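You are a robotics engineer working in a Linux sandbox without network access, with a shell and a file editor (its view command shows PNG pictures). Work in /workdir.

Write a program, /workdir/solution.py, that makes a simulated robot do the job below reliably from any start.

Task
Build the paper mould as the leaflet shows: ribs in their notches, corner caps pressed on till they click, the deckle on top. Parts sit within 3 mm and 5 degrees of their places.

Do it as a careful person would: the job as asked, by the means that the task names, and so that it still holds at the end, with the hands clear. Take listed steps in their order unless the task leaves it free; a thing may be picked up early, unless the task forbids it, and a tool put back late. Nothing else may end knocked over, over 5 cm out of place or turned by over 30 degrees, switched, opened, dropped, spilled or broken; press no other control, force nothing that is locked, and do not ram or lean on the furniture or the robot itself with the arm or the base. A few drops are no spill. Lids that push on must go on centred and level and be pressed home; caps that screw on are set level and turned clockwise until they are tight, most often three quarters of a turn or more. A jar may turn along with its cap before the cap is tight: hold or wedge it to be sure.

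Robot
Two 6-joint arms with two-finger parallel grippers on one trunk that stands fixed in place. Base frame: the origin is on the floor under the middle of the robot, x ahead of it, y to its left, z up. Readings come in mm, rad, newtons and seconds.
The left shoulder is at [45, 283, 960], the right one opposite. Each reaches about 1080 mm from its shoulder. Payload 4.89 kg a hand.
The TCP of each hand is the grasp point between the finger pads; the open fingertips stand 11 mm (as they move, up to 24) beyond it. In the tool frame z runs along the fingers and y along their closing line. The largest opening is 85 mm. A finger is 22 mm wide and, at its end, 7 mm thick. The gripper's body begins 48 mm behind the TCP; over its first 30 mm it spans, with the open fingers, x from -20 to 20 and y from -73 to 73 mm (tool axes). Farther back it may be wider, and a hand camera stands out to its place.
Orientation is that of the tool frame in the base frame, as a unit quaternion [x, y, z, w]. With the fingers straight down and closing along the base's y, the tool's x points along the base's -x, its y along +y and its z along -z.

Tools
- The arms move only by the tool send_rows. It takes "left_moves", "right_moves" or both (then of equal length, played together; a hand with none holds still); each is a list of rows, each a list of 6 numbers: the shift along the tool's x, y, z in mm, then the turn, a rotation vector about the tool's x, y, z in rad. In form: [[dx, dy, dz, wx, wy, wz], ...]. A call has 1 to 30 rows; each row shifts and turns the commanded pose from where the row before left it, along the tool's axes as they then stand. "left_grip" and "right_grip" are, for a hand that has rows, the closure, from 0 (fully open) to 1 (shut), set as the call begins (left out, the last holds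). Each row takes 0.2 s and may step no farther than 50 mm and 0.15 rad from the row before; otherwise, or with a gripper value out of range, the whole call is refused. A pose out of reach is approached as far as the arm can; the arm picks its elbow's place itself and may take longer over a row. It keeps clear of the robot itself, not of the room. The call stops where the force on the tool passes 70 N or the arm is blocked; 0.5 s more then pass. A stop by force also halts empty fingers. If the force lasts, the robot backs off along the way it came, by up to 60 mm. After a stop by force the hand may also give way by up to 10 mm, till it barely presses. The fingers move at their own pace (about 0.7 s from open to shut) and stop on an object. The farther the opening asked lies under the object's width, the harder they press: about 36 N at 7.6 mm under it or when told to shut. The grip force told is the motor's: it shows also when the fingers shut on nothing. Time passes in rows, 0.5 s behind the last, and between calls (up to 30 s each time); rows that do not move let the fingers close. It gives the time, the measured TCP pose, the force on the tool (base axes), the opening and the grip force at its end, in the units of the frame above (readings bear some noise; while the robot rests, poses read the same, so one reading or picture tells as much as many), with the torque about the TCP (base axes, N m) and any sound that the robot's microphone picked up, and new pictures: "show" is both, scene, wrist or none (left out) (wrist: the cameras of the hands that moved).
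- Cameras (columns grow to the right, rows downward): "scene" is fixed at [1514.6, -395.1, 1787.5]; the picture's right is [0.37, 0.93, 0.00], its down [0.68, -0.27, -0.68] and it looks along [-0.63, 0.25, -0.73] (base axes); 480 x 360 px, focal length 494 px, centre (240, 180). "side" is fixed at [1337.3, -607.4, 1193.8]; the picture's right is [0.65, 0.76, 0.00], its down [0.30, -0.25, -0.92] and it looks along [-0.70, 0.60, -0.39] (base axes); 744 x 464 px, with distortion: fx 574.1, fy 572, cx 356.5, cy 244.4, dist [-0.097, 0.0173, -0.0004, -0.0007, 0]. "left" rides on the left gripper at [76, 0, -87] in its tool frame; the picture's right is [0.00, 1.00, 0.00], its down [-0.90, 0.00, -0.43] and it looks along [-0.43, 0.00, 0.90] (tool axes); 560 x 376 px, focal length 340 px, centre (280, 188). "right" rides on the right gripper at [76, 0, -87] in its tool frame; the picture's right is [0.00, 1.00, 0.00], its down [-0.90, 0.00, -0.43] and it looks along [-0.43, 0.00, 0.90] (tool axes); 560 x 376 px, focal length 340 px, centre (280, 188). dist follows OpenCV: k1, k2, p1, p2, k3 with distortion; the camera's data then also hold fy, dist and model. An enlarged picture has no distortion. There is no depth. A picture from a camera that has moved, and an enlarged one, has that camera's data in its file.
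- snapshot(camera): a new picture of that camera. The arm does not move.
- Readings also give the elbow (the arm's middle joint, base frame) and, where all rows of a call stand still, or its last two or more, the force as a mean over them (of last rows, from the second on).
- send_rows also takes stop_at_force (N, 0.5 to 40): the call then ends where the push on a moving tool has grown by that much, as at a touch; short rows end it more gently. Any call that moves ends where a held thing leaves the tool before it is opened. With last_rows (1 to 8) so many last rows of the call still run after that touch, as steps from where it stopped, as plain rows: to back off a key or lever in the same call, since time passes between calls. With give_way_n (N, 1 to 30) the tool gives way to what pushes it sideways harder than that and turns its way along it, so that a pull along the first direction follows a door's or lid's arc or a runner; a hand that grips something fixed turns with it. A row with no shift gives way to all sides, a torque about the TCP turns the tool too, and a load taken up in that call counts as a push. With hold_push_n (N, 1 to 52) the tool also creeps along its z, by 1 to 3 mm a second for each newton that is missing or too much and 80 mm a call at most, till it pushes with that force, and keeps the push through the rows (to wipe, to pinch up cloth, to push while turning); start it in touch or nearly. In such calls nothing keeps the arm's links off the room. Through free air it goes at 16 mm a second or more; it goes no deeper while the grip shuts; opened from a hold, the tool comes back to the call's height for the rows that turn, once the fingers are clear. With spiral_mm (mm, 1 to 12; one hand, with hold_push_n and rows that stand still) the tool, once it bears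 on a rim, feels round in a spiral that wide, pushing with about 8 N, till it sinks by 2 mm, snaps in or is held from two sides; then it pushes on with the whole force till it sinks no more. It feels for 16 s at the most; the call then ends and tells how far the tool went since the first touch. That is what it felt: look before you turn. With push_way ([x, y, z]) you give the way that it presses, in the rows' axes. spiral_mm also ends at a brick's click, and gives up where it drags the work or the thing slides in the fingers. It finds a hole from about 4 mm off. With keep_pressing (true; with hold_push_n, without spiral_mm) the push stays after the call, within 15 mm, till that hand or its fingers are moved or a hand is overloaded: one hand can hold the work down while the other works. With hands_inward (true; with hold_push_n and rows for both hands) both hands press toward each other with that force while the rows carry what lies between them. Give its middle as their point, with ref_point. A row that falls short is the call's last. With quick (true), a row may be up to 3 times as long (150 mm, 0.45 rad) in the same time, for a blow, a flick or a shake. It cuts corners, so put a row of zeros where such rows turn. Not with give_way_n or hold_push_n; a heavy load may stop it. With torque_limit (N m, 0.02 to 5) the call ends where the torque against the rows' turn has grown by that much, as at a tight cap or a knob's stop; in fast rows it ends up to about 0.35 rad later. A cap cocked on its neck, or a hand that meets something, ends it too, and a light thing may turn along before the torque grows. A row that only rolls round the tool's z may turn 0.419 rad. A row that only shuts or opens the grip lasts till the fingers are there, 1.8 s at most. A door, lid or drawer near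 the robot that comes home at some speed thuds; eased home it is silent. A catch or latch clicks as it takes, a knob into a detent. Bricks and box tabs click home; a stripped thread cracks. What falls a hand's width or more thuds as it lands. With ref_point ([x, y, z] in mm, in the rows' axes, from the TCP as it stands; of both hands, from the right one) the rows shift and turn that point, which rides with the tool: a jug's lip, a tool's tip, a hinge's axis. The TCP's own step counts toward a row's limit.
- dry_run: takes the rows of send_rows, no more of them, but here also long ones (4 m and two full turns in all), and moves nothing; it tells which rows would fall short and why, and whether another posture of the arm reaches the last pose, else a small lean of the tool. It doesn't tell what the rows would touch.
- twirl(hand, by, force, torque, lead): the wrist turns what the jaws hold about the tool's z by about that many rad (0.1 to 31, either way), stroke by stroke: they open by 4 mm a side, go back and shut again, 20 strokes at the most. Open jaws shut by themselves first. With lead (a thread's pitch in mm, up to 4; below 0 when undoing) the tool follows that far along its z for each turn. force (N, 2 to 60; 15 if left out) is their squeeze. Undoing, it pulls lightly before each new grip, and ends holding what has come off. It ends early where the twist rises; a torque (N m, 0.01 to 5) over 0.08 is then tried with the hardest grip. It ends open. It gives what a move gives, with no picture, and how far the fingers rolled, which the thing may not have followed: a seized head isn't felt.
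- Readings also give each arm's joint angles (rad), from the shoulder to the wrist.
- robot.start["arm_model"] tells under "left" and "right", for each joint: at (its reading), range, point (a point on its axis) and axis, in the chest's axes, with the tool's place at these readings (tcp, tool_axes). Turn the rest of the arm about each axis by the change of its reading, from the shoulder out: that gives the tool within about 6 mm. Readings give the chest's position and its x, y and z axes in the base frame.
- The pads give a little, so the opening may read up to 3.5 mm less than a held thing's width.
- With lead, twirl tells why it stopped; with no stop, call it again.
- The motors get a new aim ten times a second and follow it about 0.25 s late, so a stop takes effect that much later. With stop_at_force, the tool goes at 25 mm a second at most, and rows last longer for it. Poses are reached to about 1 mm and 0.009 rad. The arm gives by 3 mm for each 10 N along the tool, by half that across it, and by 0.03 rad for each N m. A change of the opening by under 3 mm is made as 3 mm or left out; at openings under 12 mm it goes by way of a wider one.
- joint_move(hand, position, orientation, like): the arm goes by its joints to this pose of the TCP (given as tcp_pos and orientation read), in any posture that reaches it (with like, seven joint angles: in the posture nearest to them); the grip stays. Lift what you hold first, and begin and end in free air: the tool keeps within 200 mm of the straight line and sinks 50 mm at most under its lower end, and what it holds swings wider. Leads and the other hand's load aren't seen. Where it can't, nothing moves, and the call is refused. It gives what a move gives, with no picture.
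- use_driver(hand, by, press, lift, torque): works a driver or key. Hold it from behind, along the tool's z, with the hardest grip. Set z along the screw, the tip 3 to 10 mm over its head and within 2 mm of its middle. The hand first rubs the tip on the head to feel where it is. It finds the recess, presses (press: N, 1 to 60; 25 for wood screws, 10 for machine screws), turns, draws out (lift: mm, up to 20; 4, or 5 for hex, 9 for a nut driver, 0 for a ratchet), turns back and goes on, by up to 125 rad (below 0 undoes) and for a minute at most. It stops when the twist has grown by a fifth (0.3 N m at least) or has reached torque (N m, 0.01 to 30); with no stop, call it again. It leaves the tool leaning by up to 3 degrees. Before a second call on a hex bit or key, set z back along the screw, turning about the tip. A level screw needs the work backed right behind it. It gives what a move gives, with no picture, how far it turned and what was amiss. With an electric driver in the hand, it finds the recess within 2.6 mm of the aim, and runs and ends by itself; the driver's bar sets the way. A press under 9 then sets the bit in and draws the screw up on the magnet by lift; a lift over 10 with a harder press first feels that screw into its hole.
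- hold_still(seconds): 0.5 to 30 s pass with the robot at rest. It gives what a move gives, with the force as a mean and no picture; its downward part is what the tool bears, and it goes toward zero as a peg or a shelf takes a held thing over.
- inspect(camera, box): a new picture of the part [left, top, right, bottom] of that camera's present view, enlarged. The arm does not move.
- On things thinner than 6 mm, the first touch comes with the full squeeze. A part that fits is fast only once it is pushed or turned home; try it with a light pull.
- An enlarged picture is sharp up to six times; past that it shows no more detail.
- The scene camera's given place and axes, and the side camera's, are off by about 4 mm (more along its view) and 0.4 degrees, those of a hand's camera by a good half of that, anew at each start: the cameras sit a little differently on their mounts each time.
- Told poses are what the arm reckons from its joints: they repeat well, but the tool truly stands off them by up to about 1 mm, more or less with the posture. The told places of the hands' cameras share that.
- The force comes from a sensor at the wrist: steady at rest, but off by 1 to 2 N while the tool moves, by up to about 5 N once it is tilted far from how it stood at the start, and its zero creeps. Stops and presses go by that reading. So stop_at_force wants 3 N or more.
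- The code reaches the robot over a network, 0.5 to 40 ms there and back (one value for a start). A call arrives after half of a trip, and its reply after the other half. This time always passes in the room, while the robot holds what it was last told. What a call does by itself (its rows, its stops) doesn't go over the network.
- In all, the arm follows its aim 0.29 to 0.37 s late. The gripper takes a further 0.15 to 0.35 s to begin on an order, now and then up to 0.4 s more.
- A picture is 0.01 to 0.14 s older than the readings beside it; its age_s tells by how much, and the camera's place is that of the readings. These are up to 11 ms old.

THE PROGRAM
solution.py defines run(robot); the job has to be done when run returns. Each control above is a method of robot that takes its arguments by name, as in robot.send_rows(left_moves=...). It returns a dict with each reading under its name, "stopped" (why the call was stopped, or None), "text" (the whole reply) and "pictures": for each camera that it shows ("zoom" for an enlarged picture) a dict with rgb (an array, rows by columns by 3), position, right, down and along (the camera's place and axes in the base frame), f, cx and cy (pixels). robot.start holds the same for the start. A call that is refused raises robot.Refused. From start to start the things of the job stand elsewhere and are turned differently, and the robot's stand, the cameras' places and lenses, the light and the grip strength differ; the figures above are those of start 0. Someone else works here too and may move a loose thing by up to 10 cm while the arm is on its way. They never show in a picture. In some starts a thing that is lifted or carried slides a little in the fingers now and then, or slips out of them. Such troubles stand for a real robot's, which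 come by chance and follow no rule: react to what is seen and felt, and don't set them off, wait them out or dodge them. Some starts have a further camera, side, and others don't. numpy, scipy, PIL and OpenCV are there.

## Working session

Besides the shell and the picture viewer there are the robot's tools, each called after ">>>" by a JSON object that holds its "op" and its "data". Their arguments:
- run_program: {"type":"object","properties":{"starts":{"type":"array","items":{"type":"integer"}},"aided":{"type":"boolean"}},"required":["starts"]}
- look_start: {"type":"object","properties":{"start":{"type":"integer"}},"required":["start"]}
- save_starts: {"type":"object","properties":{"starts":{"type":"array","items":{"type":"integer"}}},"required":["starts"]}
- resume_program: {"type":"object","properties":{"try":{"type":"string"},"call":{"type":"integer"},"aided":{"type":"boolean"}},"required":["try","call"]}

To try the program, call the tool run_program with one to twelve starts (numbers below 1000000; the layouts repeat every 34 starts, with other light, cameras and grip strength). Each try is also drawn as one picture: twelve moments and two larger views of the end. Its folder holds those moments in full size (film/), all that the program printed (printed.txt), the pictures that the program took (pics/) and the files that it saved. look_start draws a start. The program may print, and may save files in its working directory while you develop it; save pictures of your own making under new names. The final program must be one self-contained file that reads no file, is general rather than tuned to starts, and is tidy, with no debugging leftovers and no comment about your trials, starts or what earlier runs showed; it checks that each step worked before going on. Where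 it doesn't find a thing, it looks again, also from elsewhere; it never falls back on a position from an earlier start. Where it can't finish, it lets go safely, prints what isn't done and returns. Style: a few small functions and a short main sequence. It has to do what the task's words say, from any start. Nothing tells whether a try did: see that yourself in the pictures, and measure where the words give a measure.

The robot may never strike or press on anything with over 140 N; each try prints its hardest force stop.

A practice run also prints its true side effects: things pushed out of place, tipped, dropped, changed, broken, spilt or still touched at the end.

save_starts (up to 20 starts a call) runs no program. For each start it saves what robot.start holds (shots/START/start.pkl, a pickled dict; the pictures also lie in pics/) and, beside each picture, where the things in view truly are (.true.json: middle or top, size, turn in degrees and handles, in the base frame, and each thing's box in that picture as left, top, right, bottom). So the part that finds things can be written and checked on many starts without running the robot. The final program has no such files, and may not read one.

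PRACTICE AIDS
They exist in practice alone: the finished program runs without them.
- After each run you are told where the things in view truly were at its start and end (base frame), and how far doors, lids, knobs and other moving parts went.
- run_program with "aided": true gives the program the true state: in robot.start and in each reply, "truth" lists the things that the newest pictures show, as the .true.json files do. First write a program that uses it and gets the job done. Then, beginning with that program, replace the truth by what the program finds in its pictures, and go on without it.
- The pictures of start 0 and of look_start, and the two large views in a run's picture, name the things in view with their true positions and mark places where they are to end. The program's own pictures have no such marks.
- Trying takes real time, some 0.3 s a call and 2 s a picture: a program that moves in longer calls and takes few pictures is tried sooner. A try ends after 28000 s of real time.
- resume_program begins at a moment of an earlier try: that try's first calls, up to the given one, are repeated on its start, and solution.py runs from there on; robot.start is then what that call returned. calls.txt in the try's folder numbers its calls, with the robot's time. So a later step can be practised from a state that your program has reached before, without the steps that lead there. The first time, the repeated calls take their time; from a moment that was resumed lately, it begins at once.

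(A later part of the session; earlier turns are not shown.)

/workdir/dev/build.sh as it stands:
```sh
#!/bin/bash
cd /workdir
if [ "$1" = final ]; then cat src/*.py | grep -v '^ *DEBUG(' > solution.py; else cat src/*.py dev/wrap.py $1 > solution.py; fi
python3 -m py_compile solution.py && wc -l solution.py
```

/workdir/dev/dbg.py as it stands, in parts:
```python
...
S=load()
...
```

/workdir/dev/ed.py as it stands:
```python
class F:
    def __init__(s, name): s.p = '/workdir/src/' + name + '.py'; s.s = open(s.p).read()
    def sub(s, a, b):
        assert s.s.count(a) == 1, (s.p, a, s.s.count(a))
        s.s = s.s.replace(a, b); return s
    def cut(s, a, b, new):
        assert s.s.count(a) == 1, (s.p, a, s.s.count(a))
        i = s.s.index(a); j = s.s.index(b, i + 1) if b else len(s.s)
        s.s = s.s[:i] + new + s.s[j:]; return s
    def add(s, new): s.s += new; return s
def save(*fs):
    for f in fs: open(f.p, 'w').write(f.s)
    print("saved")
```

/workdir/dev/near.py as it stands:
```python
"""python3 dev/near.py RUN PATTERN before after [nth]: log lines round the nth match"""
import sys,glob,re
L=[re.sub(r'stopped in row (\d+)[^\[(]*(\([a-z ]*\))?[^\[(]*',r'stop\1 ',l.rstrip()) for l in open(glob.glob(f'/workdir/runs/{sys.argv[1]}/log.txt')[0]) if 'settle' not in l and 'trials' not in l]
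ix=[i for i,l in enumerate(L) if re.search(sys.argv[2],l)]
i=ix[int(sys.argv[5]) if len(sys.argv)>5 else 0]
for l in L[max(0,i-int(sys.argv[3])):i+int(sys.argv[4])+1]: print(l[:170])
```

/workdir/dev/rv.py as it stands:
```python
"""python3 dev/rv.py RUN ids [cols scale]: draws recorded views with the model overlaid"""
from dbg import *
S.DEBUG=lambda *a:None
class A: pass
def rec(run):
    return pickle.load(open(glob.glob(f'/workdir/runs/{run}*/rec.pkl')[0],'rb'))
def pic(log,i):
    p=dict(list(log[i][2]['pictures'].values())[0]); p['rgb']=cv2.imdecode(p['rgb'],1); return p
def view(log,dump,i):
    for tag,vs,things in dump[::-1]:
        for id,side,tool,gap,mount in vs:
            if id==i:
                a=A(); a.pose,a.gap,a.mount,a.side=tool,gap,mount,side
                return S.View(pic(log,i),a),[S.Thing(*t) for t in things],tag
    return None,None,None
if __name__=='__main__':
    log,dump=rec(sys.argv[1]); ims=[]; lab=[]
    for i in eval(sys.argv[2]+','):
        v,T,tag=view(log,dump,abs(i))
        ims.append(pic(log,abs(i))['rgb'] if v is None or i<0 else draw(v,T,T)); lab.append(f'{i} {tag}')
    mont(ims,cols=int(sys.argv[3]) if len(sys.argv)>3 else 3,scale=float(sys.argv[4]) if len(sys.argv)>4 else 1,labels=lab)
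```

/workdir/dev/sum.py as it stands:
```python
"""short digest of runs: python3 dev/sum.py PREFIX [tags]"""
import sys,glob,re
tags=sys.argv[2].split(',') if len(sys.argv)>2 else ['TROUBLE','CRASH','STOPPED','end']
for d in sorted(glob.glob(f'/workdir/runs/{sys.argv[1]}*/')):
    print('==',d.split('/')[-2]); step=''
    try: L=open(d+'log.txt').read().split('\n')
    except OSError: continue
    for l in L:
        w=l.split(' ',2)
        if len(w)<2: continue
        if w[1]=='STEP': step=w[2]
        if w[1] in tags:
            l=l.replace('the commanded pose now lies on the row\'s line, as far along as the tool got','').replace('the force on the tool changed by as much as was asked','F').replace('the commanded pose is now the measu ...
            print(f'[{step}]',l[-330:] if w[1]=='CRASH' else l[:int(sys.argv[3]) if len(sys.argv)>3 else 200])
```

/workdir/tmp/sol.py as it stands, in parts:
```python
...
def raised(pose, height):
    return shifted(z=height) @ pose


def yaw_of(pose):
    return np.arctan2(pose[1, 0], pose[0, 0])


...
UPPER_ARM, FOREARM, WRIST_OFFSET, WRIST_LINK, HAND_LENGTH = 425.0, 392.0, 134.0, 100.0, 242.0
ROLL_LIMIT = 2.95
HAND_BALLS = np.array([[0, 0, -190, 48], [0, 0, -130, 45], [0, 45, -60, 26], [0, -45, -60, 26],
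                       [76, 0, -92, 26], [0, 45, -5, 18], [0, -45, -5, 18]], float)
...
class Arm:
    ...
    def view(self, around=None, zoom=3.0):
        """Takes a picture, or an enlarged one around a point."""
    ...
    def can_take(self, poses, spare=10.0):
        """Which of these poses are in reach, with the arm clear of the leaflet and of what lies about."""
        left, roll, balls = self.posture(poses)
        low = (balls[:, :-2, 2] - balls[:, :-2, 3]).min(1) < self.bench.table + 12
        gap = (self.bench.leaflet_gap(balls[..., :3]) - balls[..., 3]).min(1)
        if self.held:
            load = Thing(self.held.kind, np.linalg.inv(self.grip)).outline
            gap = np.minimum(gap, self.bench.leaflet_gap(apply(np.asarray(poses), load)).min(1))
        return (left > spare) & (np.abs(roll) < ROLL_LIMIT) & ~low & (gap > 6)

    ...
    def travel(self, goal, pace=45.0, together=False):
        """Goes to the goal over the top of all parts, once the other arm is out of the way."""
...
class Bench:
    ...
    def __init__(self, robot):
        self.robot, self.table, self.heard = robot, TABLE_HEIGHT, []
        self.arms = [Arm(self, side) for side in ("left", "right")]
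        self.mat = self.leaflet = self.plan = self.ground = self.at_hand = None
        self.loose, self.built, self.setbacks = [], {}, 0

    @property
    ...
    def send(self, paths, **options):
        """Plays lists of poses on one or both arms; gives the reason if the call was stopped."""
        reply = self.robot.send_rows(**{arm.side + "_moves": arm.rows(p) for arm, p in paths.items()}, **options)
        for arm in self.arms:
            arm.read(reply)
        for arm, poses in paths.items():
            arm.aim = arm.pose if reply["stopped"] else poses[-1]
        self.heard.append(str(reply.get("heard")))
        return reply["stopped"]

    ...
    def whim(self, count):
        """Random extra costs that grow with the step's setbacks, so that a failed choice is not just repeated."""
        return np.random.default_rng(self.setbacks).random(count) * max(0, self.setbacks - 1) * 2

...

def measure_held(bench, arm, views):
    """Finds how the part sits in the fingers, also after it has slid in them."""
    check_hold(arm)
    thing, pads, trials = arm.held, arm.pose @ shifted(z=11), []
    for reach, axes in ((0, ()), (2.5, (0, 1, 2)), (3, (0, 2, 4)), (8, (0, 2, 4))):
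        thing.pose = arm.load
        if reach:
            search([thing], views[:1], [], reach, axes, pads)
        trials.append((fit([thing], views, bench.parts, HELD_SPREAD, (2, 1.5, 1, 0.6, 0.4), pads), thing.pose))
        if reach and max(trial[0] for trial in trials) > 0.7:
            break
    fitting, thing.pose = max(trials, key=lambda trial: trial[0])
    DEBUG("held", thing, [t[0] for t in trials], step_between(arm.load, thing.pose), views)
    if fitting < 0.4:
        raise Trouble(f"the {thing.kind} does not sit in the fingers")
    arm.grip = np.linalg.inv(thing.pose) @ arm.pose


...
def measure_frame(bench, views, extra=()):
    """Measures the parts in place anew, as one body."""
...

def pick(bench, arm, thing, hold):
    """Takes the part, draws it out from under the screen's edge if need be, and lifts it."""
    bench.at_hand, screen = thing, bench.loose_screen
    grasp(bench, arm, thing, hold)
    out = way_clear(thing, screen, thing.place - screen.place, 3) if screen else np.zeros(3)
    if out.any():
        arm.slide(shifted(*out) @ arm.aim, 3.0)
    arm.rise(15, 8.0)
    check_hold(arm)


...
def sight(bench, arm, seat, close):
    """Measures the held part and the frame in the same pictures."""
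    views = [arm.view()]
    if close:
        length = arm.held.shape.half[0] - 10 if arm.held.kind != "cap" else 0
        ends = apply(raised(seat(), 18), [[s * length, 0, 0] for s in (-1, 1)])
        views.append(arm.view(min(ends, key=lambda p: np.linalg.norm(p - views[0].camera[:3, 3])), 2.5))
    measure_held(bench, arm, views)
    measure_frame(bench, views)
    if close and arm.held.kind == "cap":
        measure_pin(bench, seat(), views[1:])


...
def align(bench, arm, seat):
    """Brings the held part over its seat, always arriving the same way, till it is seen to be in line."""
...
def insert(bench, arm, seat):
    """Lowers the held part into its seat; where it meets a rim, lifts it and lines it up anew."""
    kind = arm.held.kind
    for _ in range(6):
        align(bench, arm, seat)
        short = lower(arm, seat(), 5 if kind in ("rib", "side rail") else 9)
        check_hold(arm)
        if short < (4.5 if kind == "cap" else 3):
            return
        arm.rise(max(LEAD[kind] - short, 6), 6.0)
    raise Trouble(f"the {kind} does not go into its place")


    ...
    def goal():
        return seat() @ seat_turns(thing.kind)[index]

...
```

View /workdir/tmp/a.png

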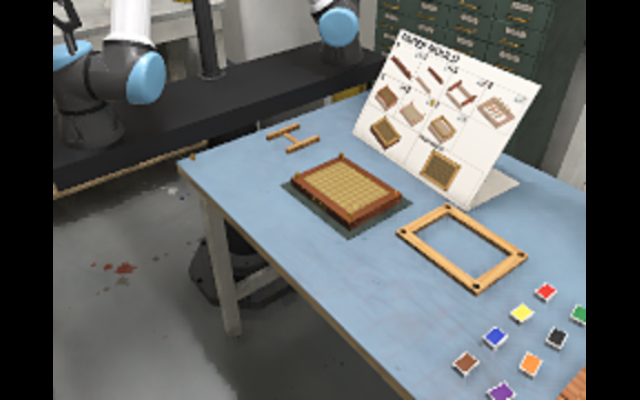

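```bash
cd /workdir/dev; python3 - <<'EOF'
from ed import *
c=F('c_arm'); d=F('d_bench'); e=F('e_handle'); f=F('f_main')
c.sub("ROLL_LIMIT = 2.95\n","ROLL_LIMIT, SHOULDER_SWEEP = 2.95, 235.0\n")
c.sub('''"""Which of these poses are in reach, with the arm clear of the leaflet and of what lies about."""''','''"""Which of these poses are in reach, clear of the leaflet, the other shoulder and what lies about."""''')
c.sub('''        return (left > spare) & (np.abs(roll) < ROLL_LIMIT) & ~low & (gap > 6)''','''        other = (np.linalg.norm(balls[..., :2] - self.base[:2] * [1, -1], axis=2) - balls[..., 3]).min(1)
        return (left > spare) & (np.abs(roll) < ROLL_LIMIT) & ~low & (gap > 6) & (other > SHOULDER_SWEEP)''')
d.sub('''        for arm, poses in paths.items():
            arm.aim = arm.pose if reply["stopped"] else poses[-1]
        self.heard.append(str(reply.get("heard")))
        return reply["stopped"]''','''        stopped = reply["stopped"] or ("out of reach" if "out of reach" in reply["text"] else None)
        for arm, poses in paths.items():
            arm.aim = arm.pose if stopped else poses[-1]
        self.heard.append(str(reply.get("heard")))
        return stopped''')
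d.sub('''        return np.random.default_rng(self.setbacks).random(count) * max(0, self.setbacks - 1) * 2''','''        return (self.dice.random(count) + self.dice.random()) * max(0, self.setbacks - 1) * 2''')
d.sub('''        self.loose, self.built, self.setbacks = [], {}, 0
''','''        self.loose, self.built, self.setbacks, self.dice = [], {}, 0, np.random.default_rng(0)
''')
e.sub('''    measure_held(bench, arm, views)
    measure_frame(bench, views)
''','''    measure_held(bench, arm, views)
    if arm.held.kind != "deckle":
        measure_frame(bench, views)
''')
e.sub('''    """Measures the held part and the frame in the same pictures."""''','''    """Measures the held part and, unless that hides it, the frame in the same pictures."""''')
e.sub('''    pick(bench, arm, thing, hold)
    arm.travel(raised(goal() @ arm.grip, 55), 30.0)
''','''    if thing.kind == "deckle":
        arm.travel(raised(goal() @ hold, 55))
        measure_frame(bench, [arm.view()])
    pick(bench, arm, thing, hold)
    arm.travel(raised(goal() @ arm.grip, 55), 30.0)
''')
e.sub('''    for _ in range(6):
        align(bench, arm, seat)''','''    for _ in range(3 if kind == "deckle" else 6):
        align(bench, arm, seat)''')
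save(c,d,e,f)
EOF
cd ..; dev/build.sh; python3 dev/sum.py 021 lowered | grep -v "lowered -\|lowered [012]\." | cut -c1-150; grep -h threaded runs/021*/log.txt
```

```text
saved
1707 solution.py
== 021_start100
[deckle] #558 lowered 11.69 stopped in row 10 (left hand): F;  [-0.5 -0.8 -1.9] [0.04 -0.39 11.69|-4 1 4.3]
[deckle] #563 lowered 12.53 stopped in row 11 (left hand): F;  [-0.1 -0.4 -1.1] [-0.04 -0.92 12.53|-14 -4 -0.7]
== 021_start101
== 021_start102
[cap 4] #452 lowered 10.45 stopped in row 13 (left hand): F;  [1.2 0.6 1.1] [0.06 0.28 10.45|-1 2 1.5]
== 021_start104
== 021_start107
[cap 1] #364 lowered 3.16 stopped in row 18 (left hand): F;  [0.1 0.3 1.4] [0.08 0.17 3.16|-1 1 -2.2]
[cap 3] #430 lowered 10.89 stopped in row 13 (right hand): F;  [-0.1  0.6  0.8] [0.03 -0.06 10.89|-1 -0 -0.1]
[cap 3] #444 lowered 3.68 stopped in row 18 (right hand): F;  [-0.9  0.2  1.9] [-0.47 0.09 3.68|2 1 -1.8]
== 021_start108
== 021_start109
== 021_start110
== 021_start111
== 021_start112
#383 threaded 17.43 0.80
#328 threaded 18.17 0.80
#322 threaded 18.20 0.50
#332 threaded 17.90 1.10
#341 threaded 18.09 0.70
#291 threaded 18.11 1.20
#324 threaded 17.55 0.60
#340 threaded 17.38 0.10
#367 threaded 17.76 0.70
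#346 threaded 17.99 -1.00
```

>>> {"op": "run_program", "data": {"starts": [110,103,114,115,116,117,118,119,120,121,122,123]}}

```text
start 110: the program ran to its end; ended at 655 s after 472 calls; force stops 0; side effects: none; picture: runs/022_start110/film.png
truly, at the start (base frame, mm): labelled side rail middle [672.0, -147.0, 758.0], turned 11.0 degrees; plain side rail middle [657.0, -234.0, 757.0], turned 18.0 degrees; end rail middle [426.0, -168.0, 751.0], turned 0.0 degrees; end rail middle [345.0, -164.0, 751.0], turned 16.0 degrees; mould rib middle [555.0, 44.0, 749.0], turned -137.0 degrees; mould rib middle [907.0, -250.0, 747.0], turned 90.0 degrees; mould rib middle [997.0, -139.0, 747.0], turned -175.0 degrees; mould rib middle [905.0, -154.0, 747.0], turned -56.0 degrees; wire screen middle [324.0, 21.0, 757.0], turned 1.0 degrees; deckle frame middle [882.0, 36.0, 746.0], turned -2.0 degrees; corner cap middle [473.0, -178.0, 748.0], turned -115.0 degrees; corner cap middle [467.0, -104.0, 748.0], turned -134.0 degrees; mould leaflet middle [617.0, 249.0, 873.0], turned -5.0 degrees
truly, at the end (base frame, mm): labelled side rail middle [602.0, -99.0, 759.0], turned 0.0 degrees; plain side rail middle [601.0, 39.0, 759.0], turned -180.0 degrees; end rail middle [507.0, -30.0, 753.0], turned 0.0 degrees; end rail middle [695.0, -29.0, 753.0], turned 0.0 degrees; mould rib middle [550.0, -31.0, 757.0], turned 0.0 degrees; mould rib middle [618.0, -30.0, 757.0], turned -180.0 degrees; mould rib middle [652.0, -31.0, 757.0], turned -180.0 degrees; mould rib middle [584.0, -31.0, 757.0], turned 0.0 degrees; wire screen middle [601.0, -29.0, 765.0], turned 0.0 degrees; deckle frame middle [601.0, -30.0, 773.0], turned 0.0 degrees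; corner cap middle [507.0, 39.0, 775.0], turned -117.0 degrees; corner cap middle [696.0, -99.0, 775.0], turned 131.0 degrees; corner cap middle [508.0, -99.0, 775.0], turned -133.0 degrees
The mould is built.

start 103: the program ran to its end; ended at 623 s after 457 calls; force stops 0; side effects: none; picture: runs/022_start103/film.png
truly, at the start (base frame, mm): labelled side rail middle [611.0, -94.0, 758.0], turned -3.0 degrees; plain side rail middle [612.0, -145.0, 757.0], turned 179.0 degrees; end rail middle [449.0, -113.0, 751.0], turned -10.0 degrees; end rail middle [350.0, -101.0, 751.0], turned 173.0 degrees; mould rib middle [563.0, 44.0, 749.0], turned -7.0 degrees; mould rib middle [755.0, -114.0, 747.0], turned 0.0 degrees; mould rib middle [845.0, -93.0, 747.0], turned 1.0 degrees; mould rib middle [917.0, -133.0, 747.0], turned 157.0 degrees; wire screen middle [368.0, 120.0, 757.0], turned -4.0 degrees; deckle frame middle [861.0, 78.0, 746.0], turned 180.0 degrees; corner cap middle [286.0, -136.0, 748.0], turned -50.0 degrees; corner cap middle [354.0, -209.0, 748.0], turned 105.0 degrees; corner cap middle [548.0, -198.0, 748.0], turned -4.0 degrees; corner cap middle [400.0, -184.0, 748.0], turned 108.0 degrees; mould leaflet middle [593.0, 346.0, 873.0], turned 2.0 degrees
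truly, at the end (base frame, mm): labelled side rail middle [603.0, -51.0, 759.0], turned 0.0 degrees; plain side rail middle [603.0, 88.0, 759.0], turned -180.0 degrees; end rail middle [509.0, 18.0, 753.0], turned 0.0 degrees; end rail middle [697.0, 19.0, 753.0], turned 180.0 degrees; mould rib middle [552.0, 17.0, 757.0], turned 0.0 degrees; mould rib middle [586.0, 17.0, 757.0], turned 0.0 degrees; mould rib middle [620.0, 17.0, 757.0], turned 0.0 degrees; mould rib middle [655.0, 18.0, 757.0], turned -180.0 degrees; wire screen middle [604.0, 19.0, 765.0], turned 0.0 degrees; deckle frame middle [603.0, 19.0, 773.0], turned 180.0 degrees; corner cap middle [697.0, 88.0, 775.0], turned -52.0 degrees; corner cap middle [697.0, -50.0, 775.0], turned 104.0 degrees; corner cap middle [509.0, -51.0, 775.0], turned -4.0 degrees; corner cap middle [509.0, 87.0, 775.0], turned 108.0 degrees; mould leaflet middle [593.0, 346.0, 873.0], turned 2.0 degrees
The mould is built.

start 114: the program ran to its end; ended at 661 s after 484 calls; force stops 0; side effects: none; picture: runs/022_start114/film.png
truly, at the start (base frame, mm): labelled side rail middle [650.0, -49.0, 759.0], turned 0.0 degrees; plain side rail middle [698.0, -133.0, 757.0], turned -175.0 degrees; end rail middle [481.0, -127.0, 751.0], turned -4.0 degrees; end rail middle [416.0, -109.0, 751.0], turned 4.0 degrees; mould rib middle [832.0, -115.0, 747.0], turned -7.0 degrees; mould rib middle [618.0, 66.0, 749.0], turned 93.0 degrees; mould rib middle [884.0, -97.0, 747.0], turned 15.0 degrees; mould rib middle [980.0, -97.0, 747.0], turned 53.0 degrees; wire screen middle [384.0, 82.0, 757.0], turned -5.0 degrees; deckle frame middle [916.0, 93.0, 746.0], turned 13.0 degrees; corner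 cap middle [334.0, -50.0, 748.0], turned 38.0 degrees; corner cap middle [337.0, -195.0, 748.0], turned 147.0 degrees; corner cap middle [530.0, -115.0, 748.0], turned -85.0 degrees; corner cap middle [653.0, 33.0, 750.0], turned -36.0 degrees; mould leaflet middle [520.0, 319.0, 873.0], turned -1.0 degrees
truly, at the end (base frame, mm): labelled side rail middle [652.0, -49.0, 759.0], turned 0.0 degrees; plain side rail middle [651.0, 89.0, 759.0], turned -180.0 degrees; end rail middle [557.0, 19.0, 753.0], turned 0.0 degrees; end rail middle [745.0, 20.0, 753.0], turned 0.0 degrees; mould rib middle [635.0, 18.0, 757.0], turned 1.0 degrees; mould rib middle [601.0, 19.0, 757.0], turned -180.0 degrees; mould rib middle [668.0, 20.0, 757.0], turned 0.0 degrees; mould rib middle [703.0, 21.0, 757.0], turned 0.0 degrees; wire screen middle [652.0, 20.0, 765.0], turned 0.0 degrees; deckle frame middle [652.0, 20.0, 773.0], turned 0.0 degrees; corner cap middle [746.0, -49.0, 775.0], turned 39.0 degrees; corner cap middle [745.0, 90.0, 775.0], turned 144.0 degrees; corner cap middle [558.0, -50.0, 775.0], turned -85.0 degrees; corner cap middle [557.0, 89.0, 775.0], turned -36.0 degrees; mould leaflet middle [520.0, 319.0, 873.0], turned -1.0 degrees
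The mould is built.

start 115: the program ran to its end; ended at 671 s after 493 calls; force stops 0; side effects: none; picture: runs/022_start115/film.png
truly, at the start (base frame, mm): labelled side rail middle [622.0, -98.0, 759.0], turned 169.0 degrees; plain side rail middle [554.0, -198.0, 757.0], turned 179.0 degrees; end rail middle [502.0, 53.0, 753.0], turned 161.0 degrees; end rail middle [360.0, -140.0, 751.0], turned 78.0 degrees; mould rib middle [867.0, -172.0, 747.0], turned -177.0 degrees; mould rib middle [589.0, 85.0, 749.0], turned 155.0 degrees; mould rib middle [981.0, -138.0, 747.0], turned 45.0 degrees; mould rib middle [783.0, -174.0, 747.0], turned -15.0 degrees; wire screen middle [335.0, 16.0, 757.0], turned 1.0 degrees; deckle frame middle [845.0, 20.0, 746.0], turned 0.0 degrees; corner cap middle [488.0, -240.0, 748.0], turned 164.0 degrees; corner cap middle [488.0, -159.0, 748.0], turned 25.0 degrees; corner cap middle [325.0, -213.0, 748.0], turned -179.0 degrees; mould leaflet middle [631.0, 271.0, 873.0], turned -1.0 degrees
truly, at the end (base frame, mm): labelled side rail middle [602.0, -99.0, 759.0], turned 0.0 degrees; plain side rail middle [602.0, 40.0, 759.0], turned 180.0 degrees; end rail middle [696.0, -29.0, 753.0], turned -180.0 degrees; end rail middle [508.0, -30.0, 753.0], turned -180.0 degrees; mould rib middle [619.0, -30.0, 757.0], turned -180.0 degrees; mould rib middle [552.0, -30.0, 757.0], turned -180.0 degrees; mould rib middle [653.0, -30.0, 757.0], turned 0.0 degrees; mould rib middle [585.0, -29.0, 757.0], turned 0.0 degrees; wire screen middle [602.0, -30.0, 765.0], turned 0.0 degrees; deckle frame middle [602.0, -30.0, 773.0], turned 0.0 degrees; corner cap middle [508.0, 40.0, 775.0], turned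 164.0 degrees; corner cap middle [508.0, -99.0, 775.0], turned 24.0 degrees; corner cap middle [696.0, -99.0, 775.0], turned -179.0 degrees
The mould is built.

start 116: the program ran to its end; ended at 726 s after 539 calls; force stops 0; side effects: none; picture: runs/022_start116/film.png
truly, at the start (base frame, mm): labelled side rail middle [648.0, 5.0, 759.0], turned -3.0 degrees; plain side rail middle [688.0, -102.0, 757.0], turned -157.0 degrees; end rail middle [585.0, 118.0, 753.0], turned 0.0 degrees; end rail middle [432.0, -57.0, 751.0], turned -12.0 degrees; mould rib middle [825.0, -33.0, 747.0], turned 3.0 degrees; mould rib middle [894.0, -69.0, 747.0], turned 0.0 degrees; mould rib middle [1007.0, 21.0, 747.0], turned -102.0 degrees; mould rib middle [1001.0, -36.0, 747.0], turned -97.0 degrees; wire screen middle [425.0, 145.0, 757.0], turned 0.0 degrees; deckle frame middle [922.0, 145.0, 746.0], turned -5.0 degrees; corner cap middle [512.0, -136.0, 748.0], turned 121.0 degrees; corner cap middle [338.0, -27.0, 748.0], turned 24.0 degrees; corner cap middle [681.0, 47.0, 750.0], turned 83.0 degrees; corner cap middle [350.0, -114.0, 748.0], turned 69.0 degrees; mould leaflet middle [568.0, 370.0, 873.0], turned 6.0 degrees
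truly, at the end (base frame, mm): labelled side rail middle [654.0, 0.0, 759.0], turned 0.0 degrees; plain side rail middle [655.0, 138.0, 759.0], turned 180.0 degrees; end rail middle [560.0, 69.0, 753.0], turned 180.0 degrees; end rail middle [748.0, 69.0, 753.0], turned 0.0 degrees; mould rib middle [603.0, 68.0, 757.0], turned 0.0 degrees; mould rib middle [638.0, 68.0, 757.0], turned 0.0 degrees; mould rib middle [706.0, 68.0, 757.0], turned 0.0 degrees; mould rib middle [672.0, 68.0, 757.0], turned 0.0 degrees; wire screen middle [655.0, 69.0, 765.0], turned 0.0 degrees; deckle frame middle [654.0, 69.0, 773.0], turned 0.0 degrees; corner cap middle [748.0, -1.0, 775.0], turned 121.0 degrees; corner cap middle [561.0, 138.0, 775.0], turned 24.0 degrees; corner cap middle [560.0, 0.0, 775.0], turned 82.0 degrees; corner cap middle [749.0, 138.0, 775.0], turned 73.0 degrees; mould leaflet middle [568.0, 370.0, 873.0], turned 6.0 degrees
end rail 1: the end rail is no longer where it was
The mould is built.

start 117: the program ran to its end; ended at 732 s after 538 calls; force stops 0; side effects: none; picture: runs/022_start117/film.png
truly, at the start (base frame, mm): labelled side rail middle [604.0, -144.0, 759.0], turned 0.0 degrees; plain side rail middle [573.0, -229.0, 757.0], turned -164.0 degrees; end rail middle [416.0, -205.0, 751.0], turned -1.0 degrees; end rail middle [327.0, -193.0, 751.0], turned -9.0 degrees; mould rib middle [598.0, -60.0, 749.0], turned -99.0 degrees; mould rib middle [956.0, 23.0, 747.0], turned 170.0 degrees; mould rib middle [847.0, -200.0, 747.0], turned 23.0 degrees; mould rib middle [1013.0, -164.0, 747.0], turned -8.0 degrees; wire screen middle [351.0, 4.0, 757.0], turned -4.0 degrees; deckle frame middle [782.0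, 1.0, 748.0], turned 96.0 degrees; corner cap middle [574.0, -294.0, 748.0], turned -35.0 degrees; corner cap middle [326.0, -301.0, 748.0], turned 19.0 degrees; corner cap middle [608.0, 64.0, 748.0], turned -3.0 degrees; corner cap middle [500.0, -95.0, 750.0], turned 32.0 degrees; mould leaflet middle [664.0, 237.0, 873.0], turned 2.0 degrees
truly, at the end (base frame, mm): labelled side rail middle [601.0, -149.0, 759.0], turned 0.0 degrees; plain side rail middle [603.0, -10.0, 759.0], turned 180.0 degrees; end rail middle [507.0, -79.0, 753.0], turned -1.0 degrees; end rail middle [696.0, -80.0, 753.0], turned -1.0 degrees; mould rib middle [551.0, -78.0, 757.0], turned 179.0 degrees; mould rib middle [619.0, -80.0, 757.0], turned 179.0 degrees; mould rib middle [585.0, -81.0, 757.0], turned -1.0 degrees; mould rib middle [653.0, -81.0, 757.0], turned -1.0 degrees; wire screen middle [602.0, -79.0, 765.0], turned 0.0 degrees; deckle frame middle [602.0, -80.0, 773.0], turned 180.0 degrees; corner cap middle [695.0, -149.0, 775.0], turned -34.0 degrees; corner cap middle [697.0, -11.0, 775.0], turned 20.0 degrees; corner cap middle [509.0, -10.0, 775.0], turned -3.0 degrees; corner cap middle [507.0, -148.0, 775.0], turned 32.0 degrees
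rib 2: the rib is not in the fingers
rib 4: the right arm did not get to [ 907. -204.  784.]: stopped in row 8 (right hand): the held thing left the tool; the commanded pose is now the measured one
The mould is built.

start 118: the program ran to its end; ended at 833 s after 580 calls; force stops 0; side effects: none; picture: runs/022_start118/film.png
truly, at the start (base frame, mm): labelled side rail middle [705.0, 193.0, 759.0], turned 92.0 degrees; plain side rail middle [761.0, -58.0, 757.0], turned -172.0 degrees; end rail middle [493.0, 19.0, 751.0], turned -1.0 degrees; end rail middle [599.0, 233.0, 752.0], turned 55.0 degrees; mould rib middle [603.0, 91.0, 749.0], turned -83.0 degrees; mould rib middle [604.0, 25.0, 749.0], turned -87.0 degrees; mould rib middle [967.0, -69.0, 747.0], turned 74.0 degrees; mould rib middle [952.0, 20.0, 747.0], turned -133.0 degrees; wire screen middle [377.0, 213.0, 757.0], turned -10.0 degrees; deckle frame middle [912.0, 195.0, 746.0], turned 4.0 degrees; corner cap middle [412.0, 94.0, 748.0], turned -5.0 degrees; corner cap middle [303.0, -52.0, 748.0], turned 2.0 degrees; corner cap middle [315.0, 65.0, 748.0], turned 110.0 degrees; corner cap middle [592.0, -46.0, 748.0], turned 102.0 degrees; mould leaflet middle [655.0, 452.0, 873.0], turned -1.0 degrees
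truly, at the end (base frame, mm): labelled side rail middle [652.0, 51.0, 759.0], turned 0.0 degrees; plain side rail middle [653.0, 189.0, 759.0], turned 180.0 degrees; end rail middle [558.0, 120.0, 753.0], turned 0.0 degrees; end rail middle [746.0, 119.0, 753.0], turned 180.0 degrees; mould rib middle [602.0, 119.0, 757.0], turned -1.0 degrees; mould rib middle [636.0, 119.0, 757.0], turned -1.0 degrees; mould rib middle [704.0, 120.0, 757.0], turned 0.0 degrees; mould rib middle [670.0, 119.0, 757.0], turned 179.0 degrees; wire screen middle [653.0, 120.0, 765.0], turned 0.0 degrees; deckle frame middle [653.0, 120.0, 773.0], turned 0.0 degrees; corner cap middle [559.0, 189.0, 775.0], turned -5.0 degrees; corner cap middle [747.0, 188.0, 775.0], turned -3.0 degrees; corner cap middle [746.0, 50.0, 775.0], turned 111.0 degrees; corner cap middle [558.0, 51.0, 775.0], turned 101.0 degrees; mould leaflet middle [655.0, 452.0, 873.0], turned -1.0 degrees
labelled side rail: the side rail was lost over its place
end rail 1: the end rail is not in the fingers
end rail 1: the left arm did not get to [492.  20. 801.]: stopped in row 1 (left hand): the held thing left the tool; the commanded pose is now the measured one
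The mould is built.

start 119: the program ran to its end; ended at 704 s after 506 calls; force stops 0; side effects: none; picture: runs/022_start119/film.png
truly, at the start (base frame, mm): labelled side rail middle [600.0, -99.0, 759.0], turned 0.0 degrees; plain side rail middle [663.0, -204.0, 757.0], turned -38.0 degrees; end rail middle [447.0, -179.0, 751.0], turned 0.0 degrees; end rail middle [618.0, 112.0, 751.0], turned -123.0 degrees; mould rib middle [872.0, -115.0, 747.0], turned -33.0 degrees; mould rib middle [791.0, -179.0, 747.0], turned 13.0 degrees; mould rib middle [603.0, -42.0, 749.0], turned 106.0 degrees; mould rib middle [948.0, -243.0, 747.0], turned 98.0 degrees; wire screen middle [350.0, 67.0, 757.0], turned 7.0 degrees; deckle frame middle [878.0, 51.0, 746.0], turned 5.0 degrees; corner cap middle [528.0, 26.0, 750.0], turned 21.0 degrees; mould leaflet middle [577.0, 292.0, 873.0], turned -1.0 degrees
truly, at the end (base frame, mm): labelled side rail middle [603.0, -99.0, 759.0], turned 0.0 degrees; plain side rail middle [603.0, 40.0, 759.0], turned -180.0 degrees; end rail middle [508.0, -29.0, 753.0], turned 0.0 degrees; end rail middle [696.0, -30.0, 753.0], turned 0.0 degrees; mould rib middle [620.0, -31.0, 757.0], turned 0.0 degrees; mould rib middle [586.0, -29.0, 757.0], turned 0.0 degrees; mould rib middle [552.0, -29.0, 757.0], turned 0.0 degrees; mould rib middle [654.0, -30.0, 757.0], turned 180.0 degrees; wire screen middle [603.0, -29.0, 765.0], turned 0.0 degrees; deckle frame middle [603.0, -30.0, 773.0], turned 0.0 degrees; corner cap middle [697.0, -99.0, 775.0], turned 176.0 degrees; corner cap middle [509.0, 39.0, 775.0], turned 19.0 degrees; mould leaflet middle [577.0, 292.0, 873.0], turned -1.0 degrees
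labelled side rail: the side rail is not in its place
The mould is built.

start 120: the program ran to its end; ended at 633 s after 483 calls; force stops 0; side effects: none; picture: runs/022_start120/film.png
truly, at the start (base frame, mm): labelled side rail middle [584.0, 55.0, 759.0], turned -20.0 degrees; plain side rail middle [693.0, -175.0, 757.0], turned -4.0 degrees; end rail middle [431.0, -123.0, 751.0], turned 7.0 degrees; end rail middle [381.0, -130.0, 751.0], turned -2.0 degrees; mould rib middle [538.0, -54.0, 749.0], turned -73.0 degrees; mould rib middle [734.0, -78.0, 747.0], turned -47.0 degrees; mould rib middle [881.0, -100.0, 747.0], turned -10.0 degrees; mould rib middle [958.0, -127.0, 747.0], turned 15.0 degrees; wire screen middle [322.0, 92.0, 757.0], turned -1.0 degrees; deckle frame middle [885.0, 69.0, 746.0], turned 1.0 degrees; corner cap middle [485.0, -185.0, 748.0], turned 43.0 degrees; corner cap middle [294.0, -59.0, 748.0], turned 142.0 degrees; corner cap middle [503.0, -114.0, 748.0], turned 28.0 degrees; corner cap middle [288.0, -111.0, 748.0], turned 97.0 degrees; mould leaflet middle [630.0, 319.0, 873.0], turned 9.0 degrees
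truly, at the end (base frame, mm): labelled side rail middle [602.0, -51.0, 759.0], turned 0.0 degrees; plain side rail middle [601.0, 88.0, 759.0], turned 180.0 degrees; end rail middle [507.0, 19.0, 753.0], turned 0.0 degrees; end rail middle [695.0, 19.0, 753.0], turned 0.0 degrees; mould rib middle [550.0, 18.0, 757.0], turned 0.0 degrees; mould rib middle [584.0, 18.0, 757.0], turned 0.0 degrees; mould rib middle [618.0, 17.0, 757.0], turned 0.0 degrees; mould rib middle [652.0, 17.0, 757.0], turned 0.0 degrees; wire screen middle [601.0, 19.0, 765.0], turned 0.0 degrees; deckle frame middle [601.0, 18.0, 773.0], turned 0.0 degrees; corner cap middle [696.0, -51.0, 775.0], turned 43.0 degrees; corner cap middle [507.0, 88.0, 775.0], turned 142.0 degrees; corner cap middle [508.0, -51.0, 775.0], turned 29.0 degrees; corner cap middle [695.0, 88.0, 775.0], turned 91.0 degrees
The mould is built.

start 121: the program ran to its end; ended at 704 s after 530 calls; force stops 0; side effects: none; picture: runs/022_start121/film.png
truly, at the start (base frame, mm): labelled side rail middle [601.0, -41.0, 759.0], turned -3.0 degrees; plain side rail middle [605.0, -176.0, 757.0], turned 168.0 degrees; end rail middle [432.0, -111.0, 751.0], turned -3.0 degrees; end rail middle [352.0, -108.0, 751.0], turned 1.0 degrees; mould rib middle [752.0, -120.0, 747.0], turned 3.0 degrees; mould rib middle [633.0, 50.0, 749.0], turned 48.0 degrees; mould rib middle [893.0, -40.0, 747.0], turned -78.0 degrees; mould rib middle [865.0, -142.0, 747.0], turned -102.0 degrees; wire screen middle [312.0, 82.0, 757.0], turned 8.0 degrees; deckle frame middle [864.0, 96.0, 746.0], turned -12.0 degrees; corner cap middle [232.0, -92.0, 748.0], turned -118.0 degrees; corner cap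 middle [274.0, -88.0, 748.0], turned 176.0 degrees; corner cap middle [507.0, -117.0, 748.0], turned -36.0 degrees; corner cap middle [270.0, -119.0, 748.0], turned -20.0 degrees; mould leaflet middle [607.0, 336.0, 873.0], turned -6.0 degrees
truly, at the end (base frame, mm): labelled side rail middle [601.0, -50.0, 759.0], turned 0.0 degrees; plain side rail middle [603.0, 89.0, 759.0], turned 179.0 degrees; end rail middle [508.0, 20.0, 753.0], turned -1.0 degrees; end rail middle [696.0, 19.0, 753.0], turned -1.0 degrees; mould rib middle [585.0, 18.0, 757.0], turned -1.0 degrees; mould rib middle [551.0, 19.0, 757.0], turned 179.0 degrees; mould rib middle [653.0, 19.0, 757.0], turned -1.0 degrees; mould rib middle [619.0, 18.0, 757.0], turned -1.0 degrees; wire screen middle [602.0, 19.0, 765.0], turned -1.0 degrees; deckle frame middle [602.0, 19.0, 773.0], turned -1.0 degrees; corner cap middle [697.0, 88.0, 775.0], turned -118.0 degrees; corner cap middle [509.0, 89.0, 775.0], turned 176.0 degrees; corner cap middle [507.0, -49.0, 775.0], turned -37.0 degrees; corner cap middle [695.0, -50.0, 775.0], turned -19.0 degrees; mould leaflet middle [607.0, 336.0, 873.0], turned -6.0 degrees
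labelled side rail: the rib is not in the fingers
deckle: the left arm did not get to [508.  21. 848.]: stopped in row 5 (left hand): the held thing left the tool; the commanded pose is now the measured one
The mould is built.

start 122: the program ran to its end; ended at 783 s after 526 calls; force stops 0; side effects: none; picture: runs/022_start122/film.png
truly, at the start (base frame, mm): labelled side rail middle [711.0, 124.0, 759.0], turned 94.0 degrees; plain side rail middle [663.0, -81.0, 758.0], turned -142.0 degrees; end rail middle [530.0, -63.0, 751.0], turned -7.0 degrees; end rail middle [469.0, -37.0, 751.0], turned -1.0 degrees; mould rib middle [882.0, -78.0, 747.0], turned 48.0 degrees; mould rib middle [627.0, 86.0, 749.0], turned -162.0 degrees; mould rib middle [780.0, 76.0, 749.0], turned -13.0 degrees; mould rib middle [1047.0, -88.0, 747.0], turned 123.0 degrees; wire screen middle [432.0, 149.0, 757.0], turned 4.0 degrees; deckle frame middle [977.0, 136.0, 746.0], turned -32.0 degrees; corner cap middle [406.0, -76.0, 748.0], turned -138.0 degrees; corner cap middle [337.0, -143.0, 748.0], turned 37.0 degrees; corner cap middle [468.0, -162.0, 748.0], turned 155.0 degrees; corner cap middle [339.0, 1.0, 748.0], turned -121.0 degrees; mould leaflet middle [774.0, 383.0, 873.0], turned -2.0 degrees
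truly, at the end (base frame, mm): labelled side rail middle [703.0, 0.0, 759.0], turned 0.0 degrees; plain side rail middle [704.0, 138.0, 759.0], turned 180.0 degrees; end rail middle [609.0, 69.0, 753.0], turned 0.0 degrees; end rail middle [797.0, 69.0, 753.0], turned 0.0 degrees; mould rib middle [686.0, 70.0, 757.0], turned 0.0 degrees; mould rib middle [720.0, 69.0, 757.0], turned -180.0 degrees; mould rib middle [652.0, 68.0, 757.0], turned 0.0 degrees; mould rib middle [754.0, 68.0, 757.0], turned -180.0 degrees; wire screen middle [704.0, 69.0, 765.0], turned 0.0 degrees; deckle frame middle [704.0, 69.0, 773.0], turned 0.0 degrees; corner cap middle [610.0, 138.0, 775.0], turned -140.0 degrees; corner cap middle [798.0, 138.0, 775.0], turned 36.0 degrees; corner cap middle [609.0, 0.0, 775.0], turned 156.0 degrees; corner cap middle [797.0, -1.0, 775.0], turned -121.0 degrees
labelled side rail: the side rail is not in the fingers
labelled side rail: the left arm did not get to [663. -82. 802.]: stopped in row 1 (left hand): the held thing left the tool; the commanded pose is now the measured one
The mould is built.

start 123: the program ran to its end; ended at 642 s after 490 calls; force stops 0; side effects: none; picture: runs/022_start123/film.png
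truly, at the start (base frame, mm): labelled side rail middle [620.0, -163.0, 757.0], turned 180.0 degrees; plain side rail middle [613.0, -205.0, 757.0], turned -178.0 degrees; end rail middle [355.0, -109.0, 751.0], turned 111.0 degrees; end rail middle [514.0, 21.0, 753.0], turned 5.0 degrees; mould rib middle [798.0, -191.0, 747.0], turned -170.0 degrees; mould rib middle [618.0, -21.0, 749.0], turned 124.0 degrees; mould rib middle [993.0, -107.0, 747.0], turned 6.0 degrees; mould rib middle [941.0, 103.0, 747.0], turned 18.0 degrees; wire screen middle [319.0, 69.0, 757.0], turned 19.0 degrees; deckle frame middle [812.0, 33.0, 746.0], turned 88.0 degrees; corner cap middle [554.0, -244.0, 748.0], turned 28.0 degrees; corner cap middle [249.0, -159.0, 748.0], turned 84.0 degrees; corner cap middle [461.0, -245.0, 748.0], turned -18.0 degrees; corner cap middle [364.0, -247.0, 748.0], turned -23.0 degrees; mould leaflet middle [658.0, 304.0, 873.0], turned 1.0 degrees
truly, at the end (base frame, mm): labelled side rail middle [602.0, -98.0, 759.0], turned 0.0 degrees; plain side rail middle [602.0, 39.0, 759.0], turned 180.0 degrees; end rail middle [365.0, -206.0, 751.0], turned 105.0 degrees; end rail middle [539.0, 142.0, 751.0], turned -81.0 degrees; mould rib middle [798.0, -191.0, 747.0], turned -170.0 degrees; mould rib middle [621.0, 114.0, 747.0], turned 101.0 degrees; mould rib middle [993.0, -107.0, 747.0], turned 6.0 degrees; mould rib middle [941.0, 103.0, 747.0], turned 18.0 degrees; wire screen middle [319.0, 69.0, 757.0], turned 19.0 degrees; deckle frame middle [812.0, 33.0, 746.0], turned 88.0 degrees; corner cap middle [554.0, -244.0, 748.0], turned 28.0 degrees; corner cap middle [249.0, -159.0, 748.0], turned 84.0 degrees; corner cap middle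 [461.0, -245.0, 748.0], turned -18.0 degrees; corner cap middle [364.0, -247.0, 748.0], turned -23.0 degrees
labelled side rail: the right arm did not get to [540. 114. 784.]: stopped in row 6 (right hand): the held thing left the tool; the commanded pose is now the measured one
end rail 1: the end rail is not in the fingers
end rail 1: the end rail does not go into its place
end rail 1: the end rail does not go into its place
end rail 1: the end rail does not go into its place
end rail 1: the end rail does not go into its place
Not done: end rail 1, end rail 2, rib 1, rib 2, rib 3, rib 4, screen, cap 1, cap 2, cap 3, cap 4, deckle
```

```bash
cd /workdir; python3 dev/near.py 022_start123 'STEP end rail 1' 0 50 | cut -c1-150; cd dev; cat > drift.py <<'EOF'
from rv import *
for d in sorted(glob.glob(f'/workdir/runs/{sys.argv[1]}*/')):
    log,dump=rec(d.split('/')[-2]); out=[]
    for tag,vs,things in dump:
        if tag=='placed':
            r=[p for k,p in things if k=='side rail']
            r=min(r,key=lambda p:abs(S.yaw_of(p))+abs(p[2,3]-742)/5)
            out.append(f"{vs[0][1][0]}{(r[0,3]+25)%50-25:.1f}")
    print(d[-4:-1],' '.join(out))
EOF
python3 drift.py 022
```

```text
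#157 STEP end rail 1
#157 fit in <end rail [ 354.9 -108.4  739.4] 20.6> right P[-0.  0. 31.][180.   0. 180.]
#159 refit <end rail [ 355.2 -109.   739.7] 20.7> 1.00 v159
#163 gripped <end rail [ 355.2 -109.   739.7] 20.7> 0.00 [-0.42 0.22 0.26|4 3 -3.0]
#163 TROUBLE the end rail is not in the fingers
#164 put back P[ 355.5 -108.6  770.4][-179.8   -0.2 -159.2] 0.00 v164
#171   single <side rail [600.3  38.1 741.6] -179.9> 0.93 [1.19 -0.14 -0.00|-0 -0 0.2]
#171   single <side rail [600.6 -99.2 741.7] 0.1> 0.94 [0.14 0.19 -0.00|-0 -0 -12.4]
#171 frame 0.94 [-0.00 -0.00 -0.02|-0 0 0.0] (v169 v170 v171)
#179 loose (<screen [318.7  68.5 754.9] 19.4> <deckle [812.2  32.4 739.2] 87.8> <rib [621.8 113.8 738.1] 11.3> <rib [ 798.6 -191.5  739.3] -80.3> <rib
#179 STEP end rail 1
#179 fit in <end rail [540.4 144.8 738.9] 8.8> right P[-0.  0. 31.][180.   0. 180.]
#181 refit <end rail [540.2 145.2 739.1] 8.8> 0.68 v181
#185 gripped <end rail [540.2 145.2 739.1] 8.8> 22.10 [-0.97 -0.65 -0.51|-1 -8 -4.2]
#188 held <end rail [507.3 -31.5 796.3] 89.8> (0.73 0.73) [0.02 -0.24 0.11|0 2 -2.9] (v188)
#188 frame 0.91 [0.05 -0.03 -0.17|-1 1 1.1] (v188)
#191 held <end rail [507.2 -30.2 775.7] 90.2> (0.62 0.62 0.62 0.63) [0.27 0.04 0.70|0 -11 -0.0] (v190 v191)
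#191 frame 0.90 [0.05 0.40 0.20|-2 1 -1.3] (v190 v191)
#191 align 0 [-0.15 0.63 -0.00|0 0 -2.1] 1.30
#194 held <end rail [506.7 -30.2 775.6] 90.3> (0.61 0.61 0.61 0.57) [-0.17 -0.01 -0.23|0 5 1.2] (v193 v194)
#194 frame 0.92 [-0.08 -0.14 0.14|0 0 0.1] (v193 v194)
#194 align 1 [-0.32 0.20 -0.00|0 0 -3.4] 0.75
#195 lowered 33.61 stop4 [ 0.2 -0.3 -0.3] [0.45 -0.13 33.61|-10 2 2.9]
#199 held <end rail [506.4 -30.8 775.3] 90.3> (0.62 0.62 0.61 0.57) [-0.08 0.02 -0.07|-0 5 -0.2] (v198 v199)
#199 frame 0.93 [-0.03 0.23 -0.10|-0 0 0.1] (v198 v199)
#199 align 0 [0.49 -0.04 -0.00|0 0 -1.9] 0.98
#200 lowered 33.42 stop4 [-0.1  0.4  0.1] [-0.29 0.09 33.42|4 2 2.6]
#204 held <end rail [506.4 -31.  775. ] 90.0> (0.63 0.61 0.60 0.49) [-0.04 -0.01 -0.06|-0 1 0.3] (v203 v204)
#204 frame 0.92 [-0.14 -0.21 -0.06|-1 0 -0.6] (v203 v204)
#204 align 0 [0.54 0.04 -0.00|0 0 1.8] 1.07
#207 held <end rail [506.5 -30.6 775.1] 89.9> (0.62 0.62 0.61 0.58) [-0.04 0.02 0.04|0 2 -0.3] (v206 v207)
#207 frame 0.91 [0.03 0.04 -0.00|0 -0 0.3] (v206 v207)
#207 align 1 [0.19 0.17 -0.00|0 0 4.5] 0.83
#208 lowered 33.24 stop4 [-0.1  0.   0.4] [-0.13 -0.18 33.24|1 5 -4.1]
#212 held <end rail [506.2 -30.6 775.1] 90.1> (0.62 0.62 0.58 0.57) [-0.04 -0.00 0.03|-0 4 -0.5] (v211 v212)
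#212 frame 0.92 [0.12 0.06 -0.00|0 -0 -0.2] (v211 v212)
#212 align 0 [0.30 -0.29 -0.00|0 0 0.1] 0.60
#213 lowered 33.29 stop4 [ 0.2 -0.1  0.1] [-0.21 0.28 33.29|0 5 1.3]
#217 held <end rail [506.8 -30.4 775.1] 90.0> (0.60 0.60 0.59 0.53) [-0.05 0.01 0.03|0 5 -0.1] (v216 v217)
#217 frame 0.93 [0.11 -0.13 0.01|0 -0 0.0] (v216 v217)
#217 align 0 [-0.08 0.18 -0.00|0 0 2.2] 0.57
#218 lowered 33.32 stop4 [-0.1 -0.3  0.8] [0.15 -0.18 33.32|-3 7 -3.1]
#222 held <end rail [507.1 -30.3 775.1] 90.1> (0.62 0.62 0.54 0.53) [-0.07 0.01 0.07|0 5 -0.4] (v221 v222)
#222 frame 0.92 [0.26 0.31 0.01|-0 0 0.1] (v221 v222)
#222 align 0 [0.10 0.23 -0.00|0 0 -0.0] 0.38
#223 lowered 33.28 stop4 [-0.1 -0.1  0.2] [-0.05 -0.33 33.28|0 6 0.6]
#224 TROUBLE the end rail does not go into its place
#225 put back P[506.8 -29.5 812. ][-180.     1.1  -89.7] 22.10 v225
#234   single <side rail [600.7  38.1 741.5] -179.9> 0.95 [0.03 0.56 -0.00|-0 0 0.7]
#234   single <side rail [601.  -99.2 741.8] 0.1> 0.94 [0.01 0.75 -0.00|-0 -0 0.2]
#234 frame 0.95 [0.00 -0.00 -0.04|2 -1 -0.0] (v232 v233 v234)
103 r0.3 r0.4 r0.9 r0.8 r1.1 r0.8 r0.9 r0.9 l1.2 l1.7 l2.1 l3.1 l3.6 l2.9
110 r-0.8 r-0.1 r-0.6 r-0.6 r-0.1 r-0.4 r-0.9 r-0.9 r-0.1 r-0.2 r-0.0 r0.1 r1.0 r1.2
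114 r-0.5 r-0.6 r-0.1 r-0.2 r-0.4 r-0.2 r-0.1 r-0.8 l0.6 l-0.3 r0.2 r1.1 r1.3 r1.2
115 r0.1 r-0.2 r0.9 r1.1 r0.9 r0.7 r0.7 r0.4 r0.1 r0.7 r0.6 r1.2 r1.5 r1.7
116 r0.7 r0.7 r1.0 r1.7 r2.1 r2.4 r2.3 l2.8 l3.3 l3.5 l4.2 l5.5 l5.2 l5.0
117 r1.3 r1.2 r0.4 r0.5 r0.9 r0.1 r0.1 r0.4 r0.4 r0.4 r0.7 r1.1 r2.2 r2.1
118 r0.1 l-0.6 l-0.1 l-0.4 r0.1 r0.0 r-0.1 l-0.4 r0.0 l0.9 l1.1 l1.0 l2.5 l2.3 l2.0
119 r-2.4 r-1.9 r-0.4 r-0.3 r-0.2 r-0.6 r0.4 r-0.5 r-0.0 r-0.1 r1.2 r1.7 r1.5 r2.6 r3.4 r2.5
120 r-0.2 r-0.1 r-0.6 r-0.4 r-0.4 r-0.2 r0.0 r-0.0 l0.1 l0.4 l0.4 l1.7 l1.5 l1.4
121 r0.2 r0.3 r0.7 r0.6 r0.5 r0.7 r0.7 r0.6 l-1.3 l-0.8 l0.4 l1.2 l1.6 l0.8
122 l0.3 l0.3 l0.2 l-0.1 l0.4 r1.1 r1.2 r1.3 l1.7 l2.0 l2.2 l3.4 l3.2 l3.5
123 r0.5 r0.5
```

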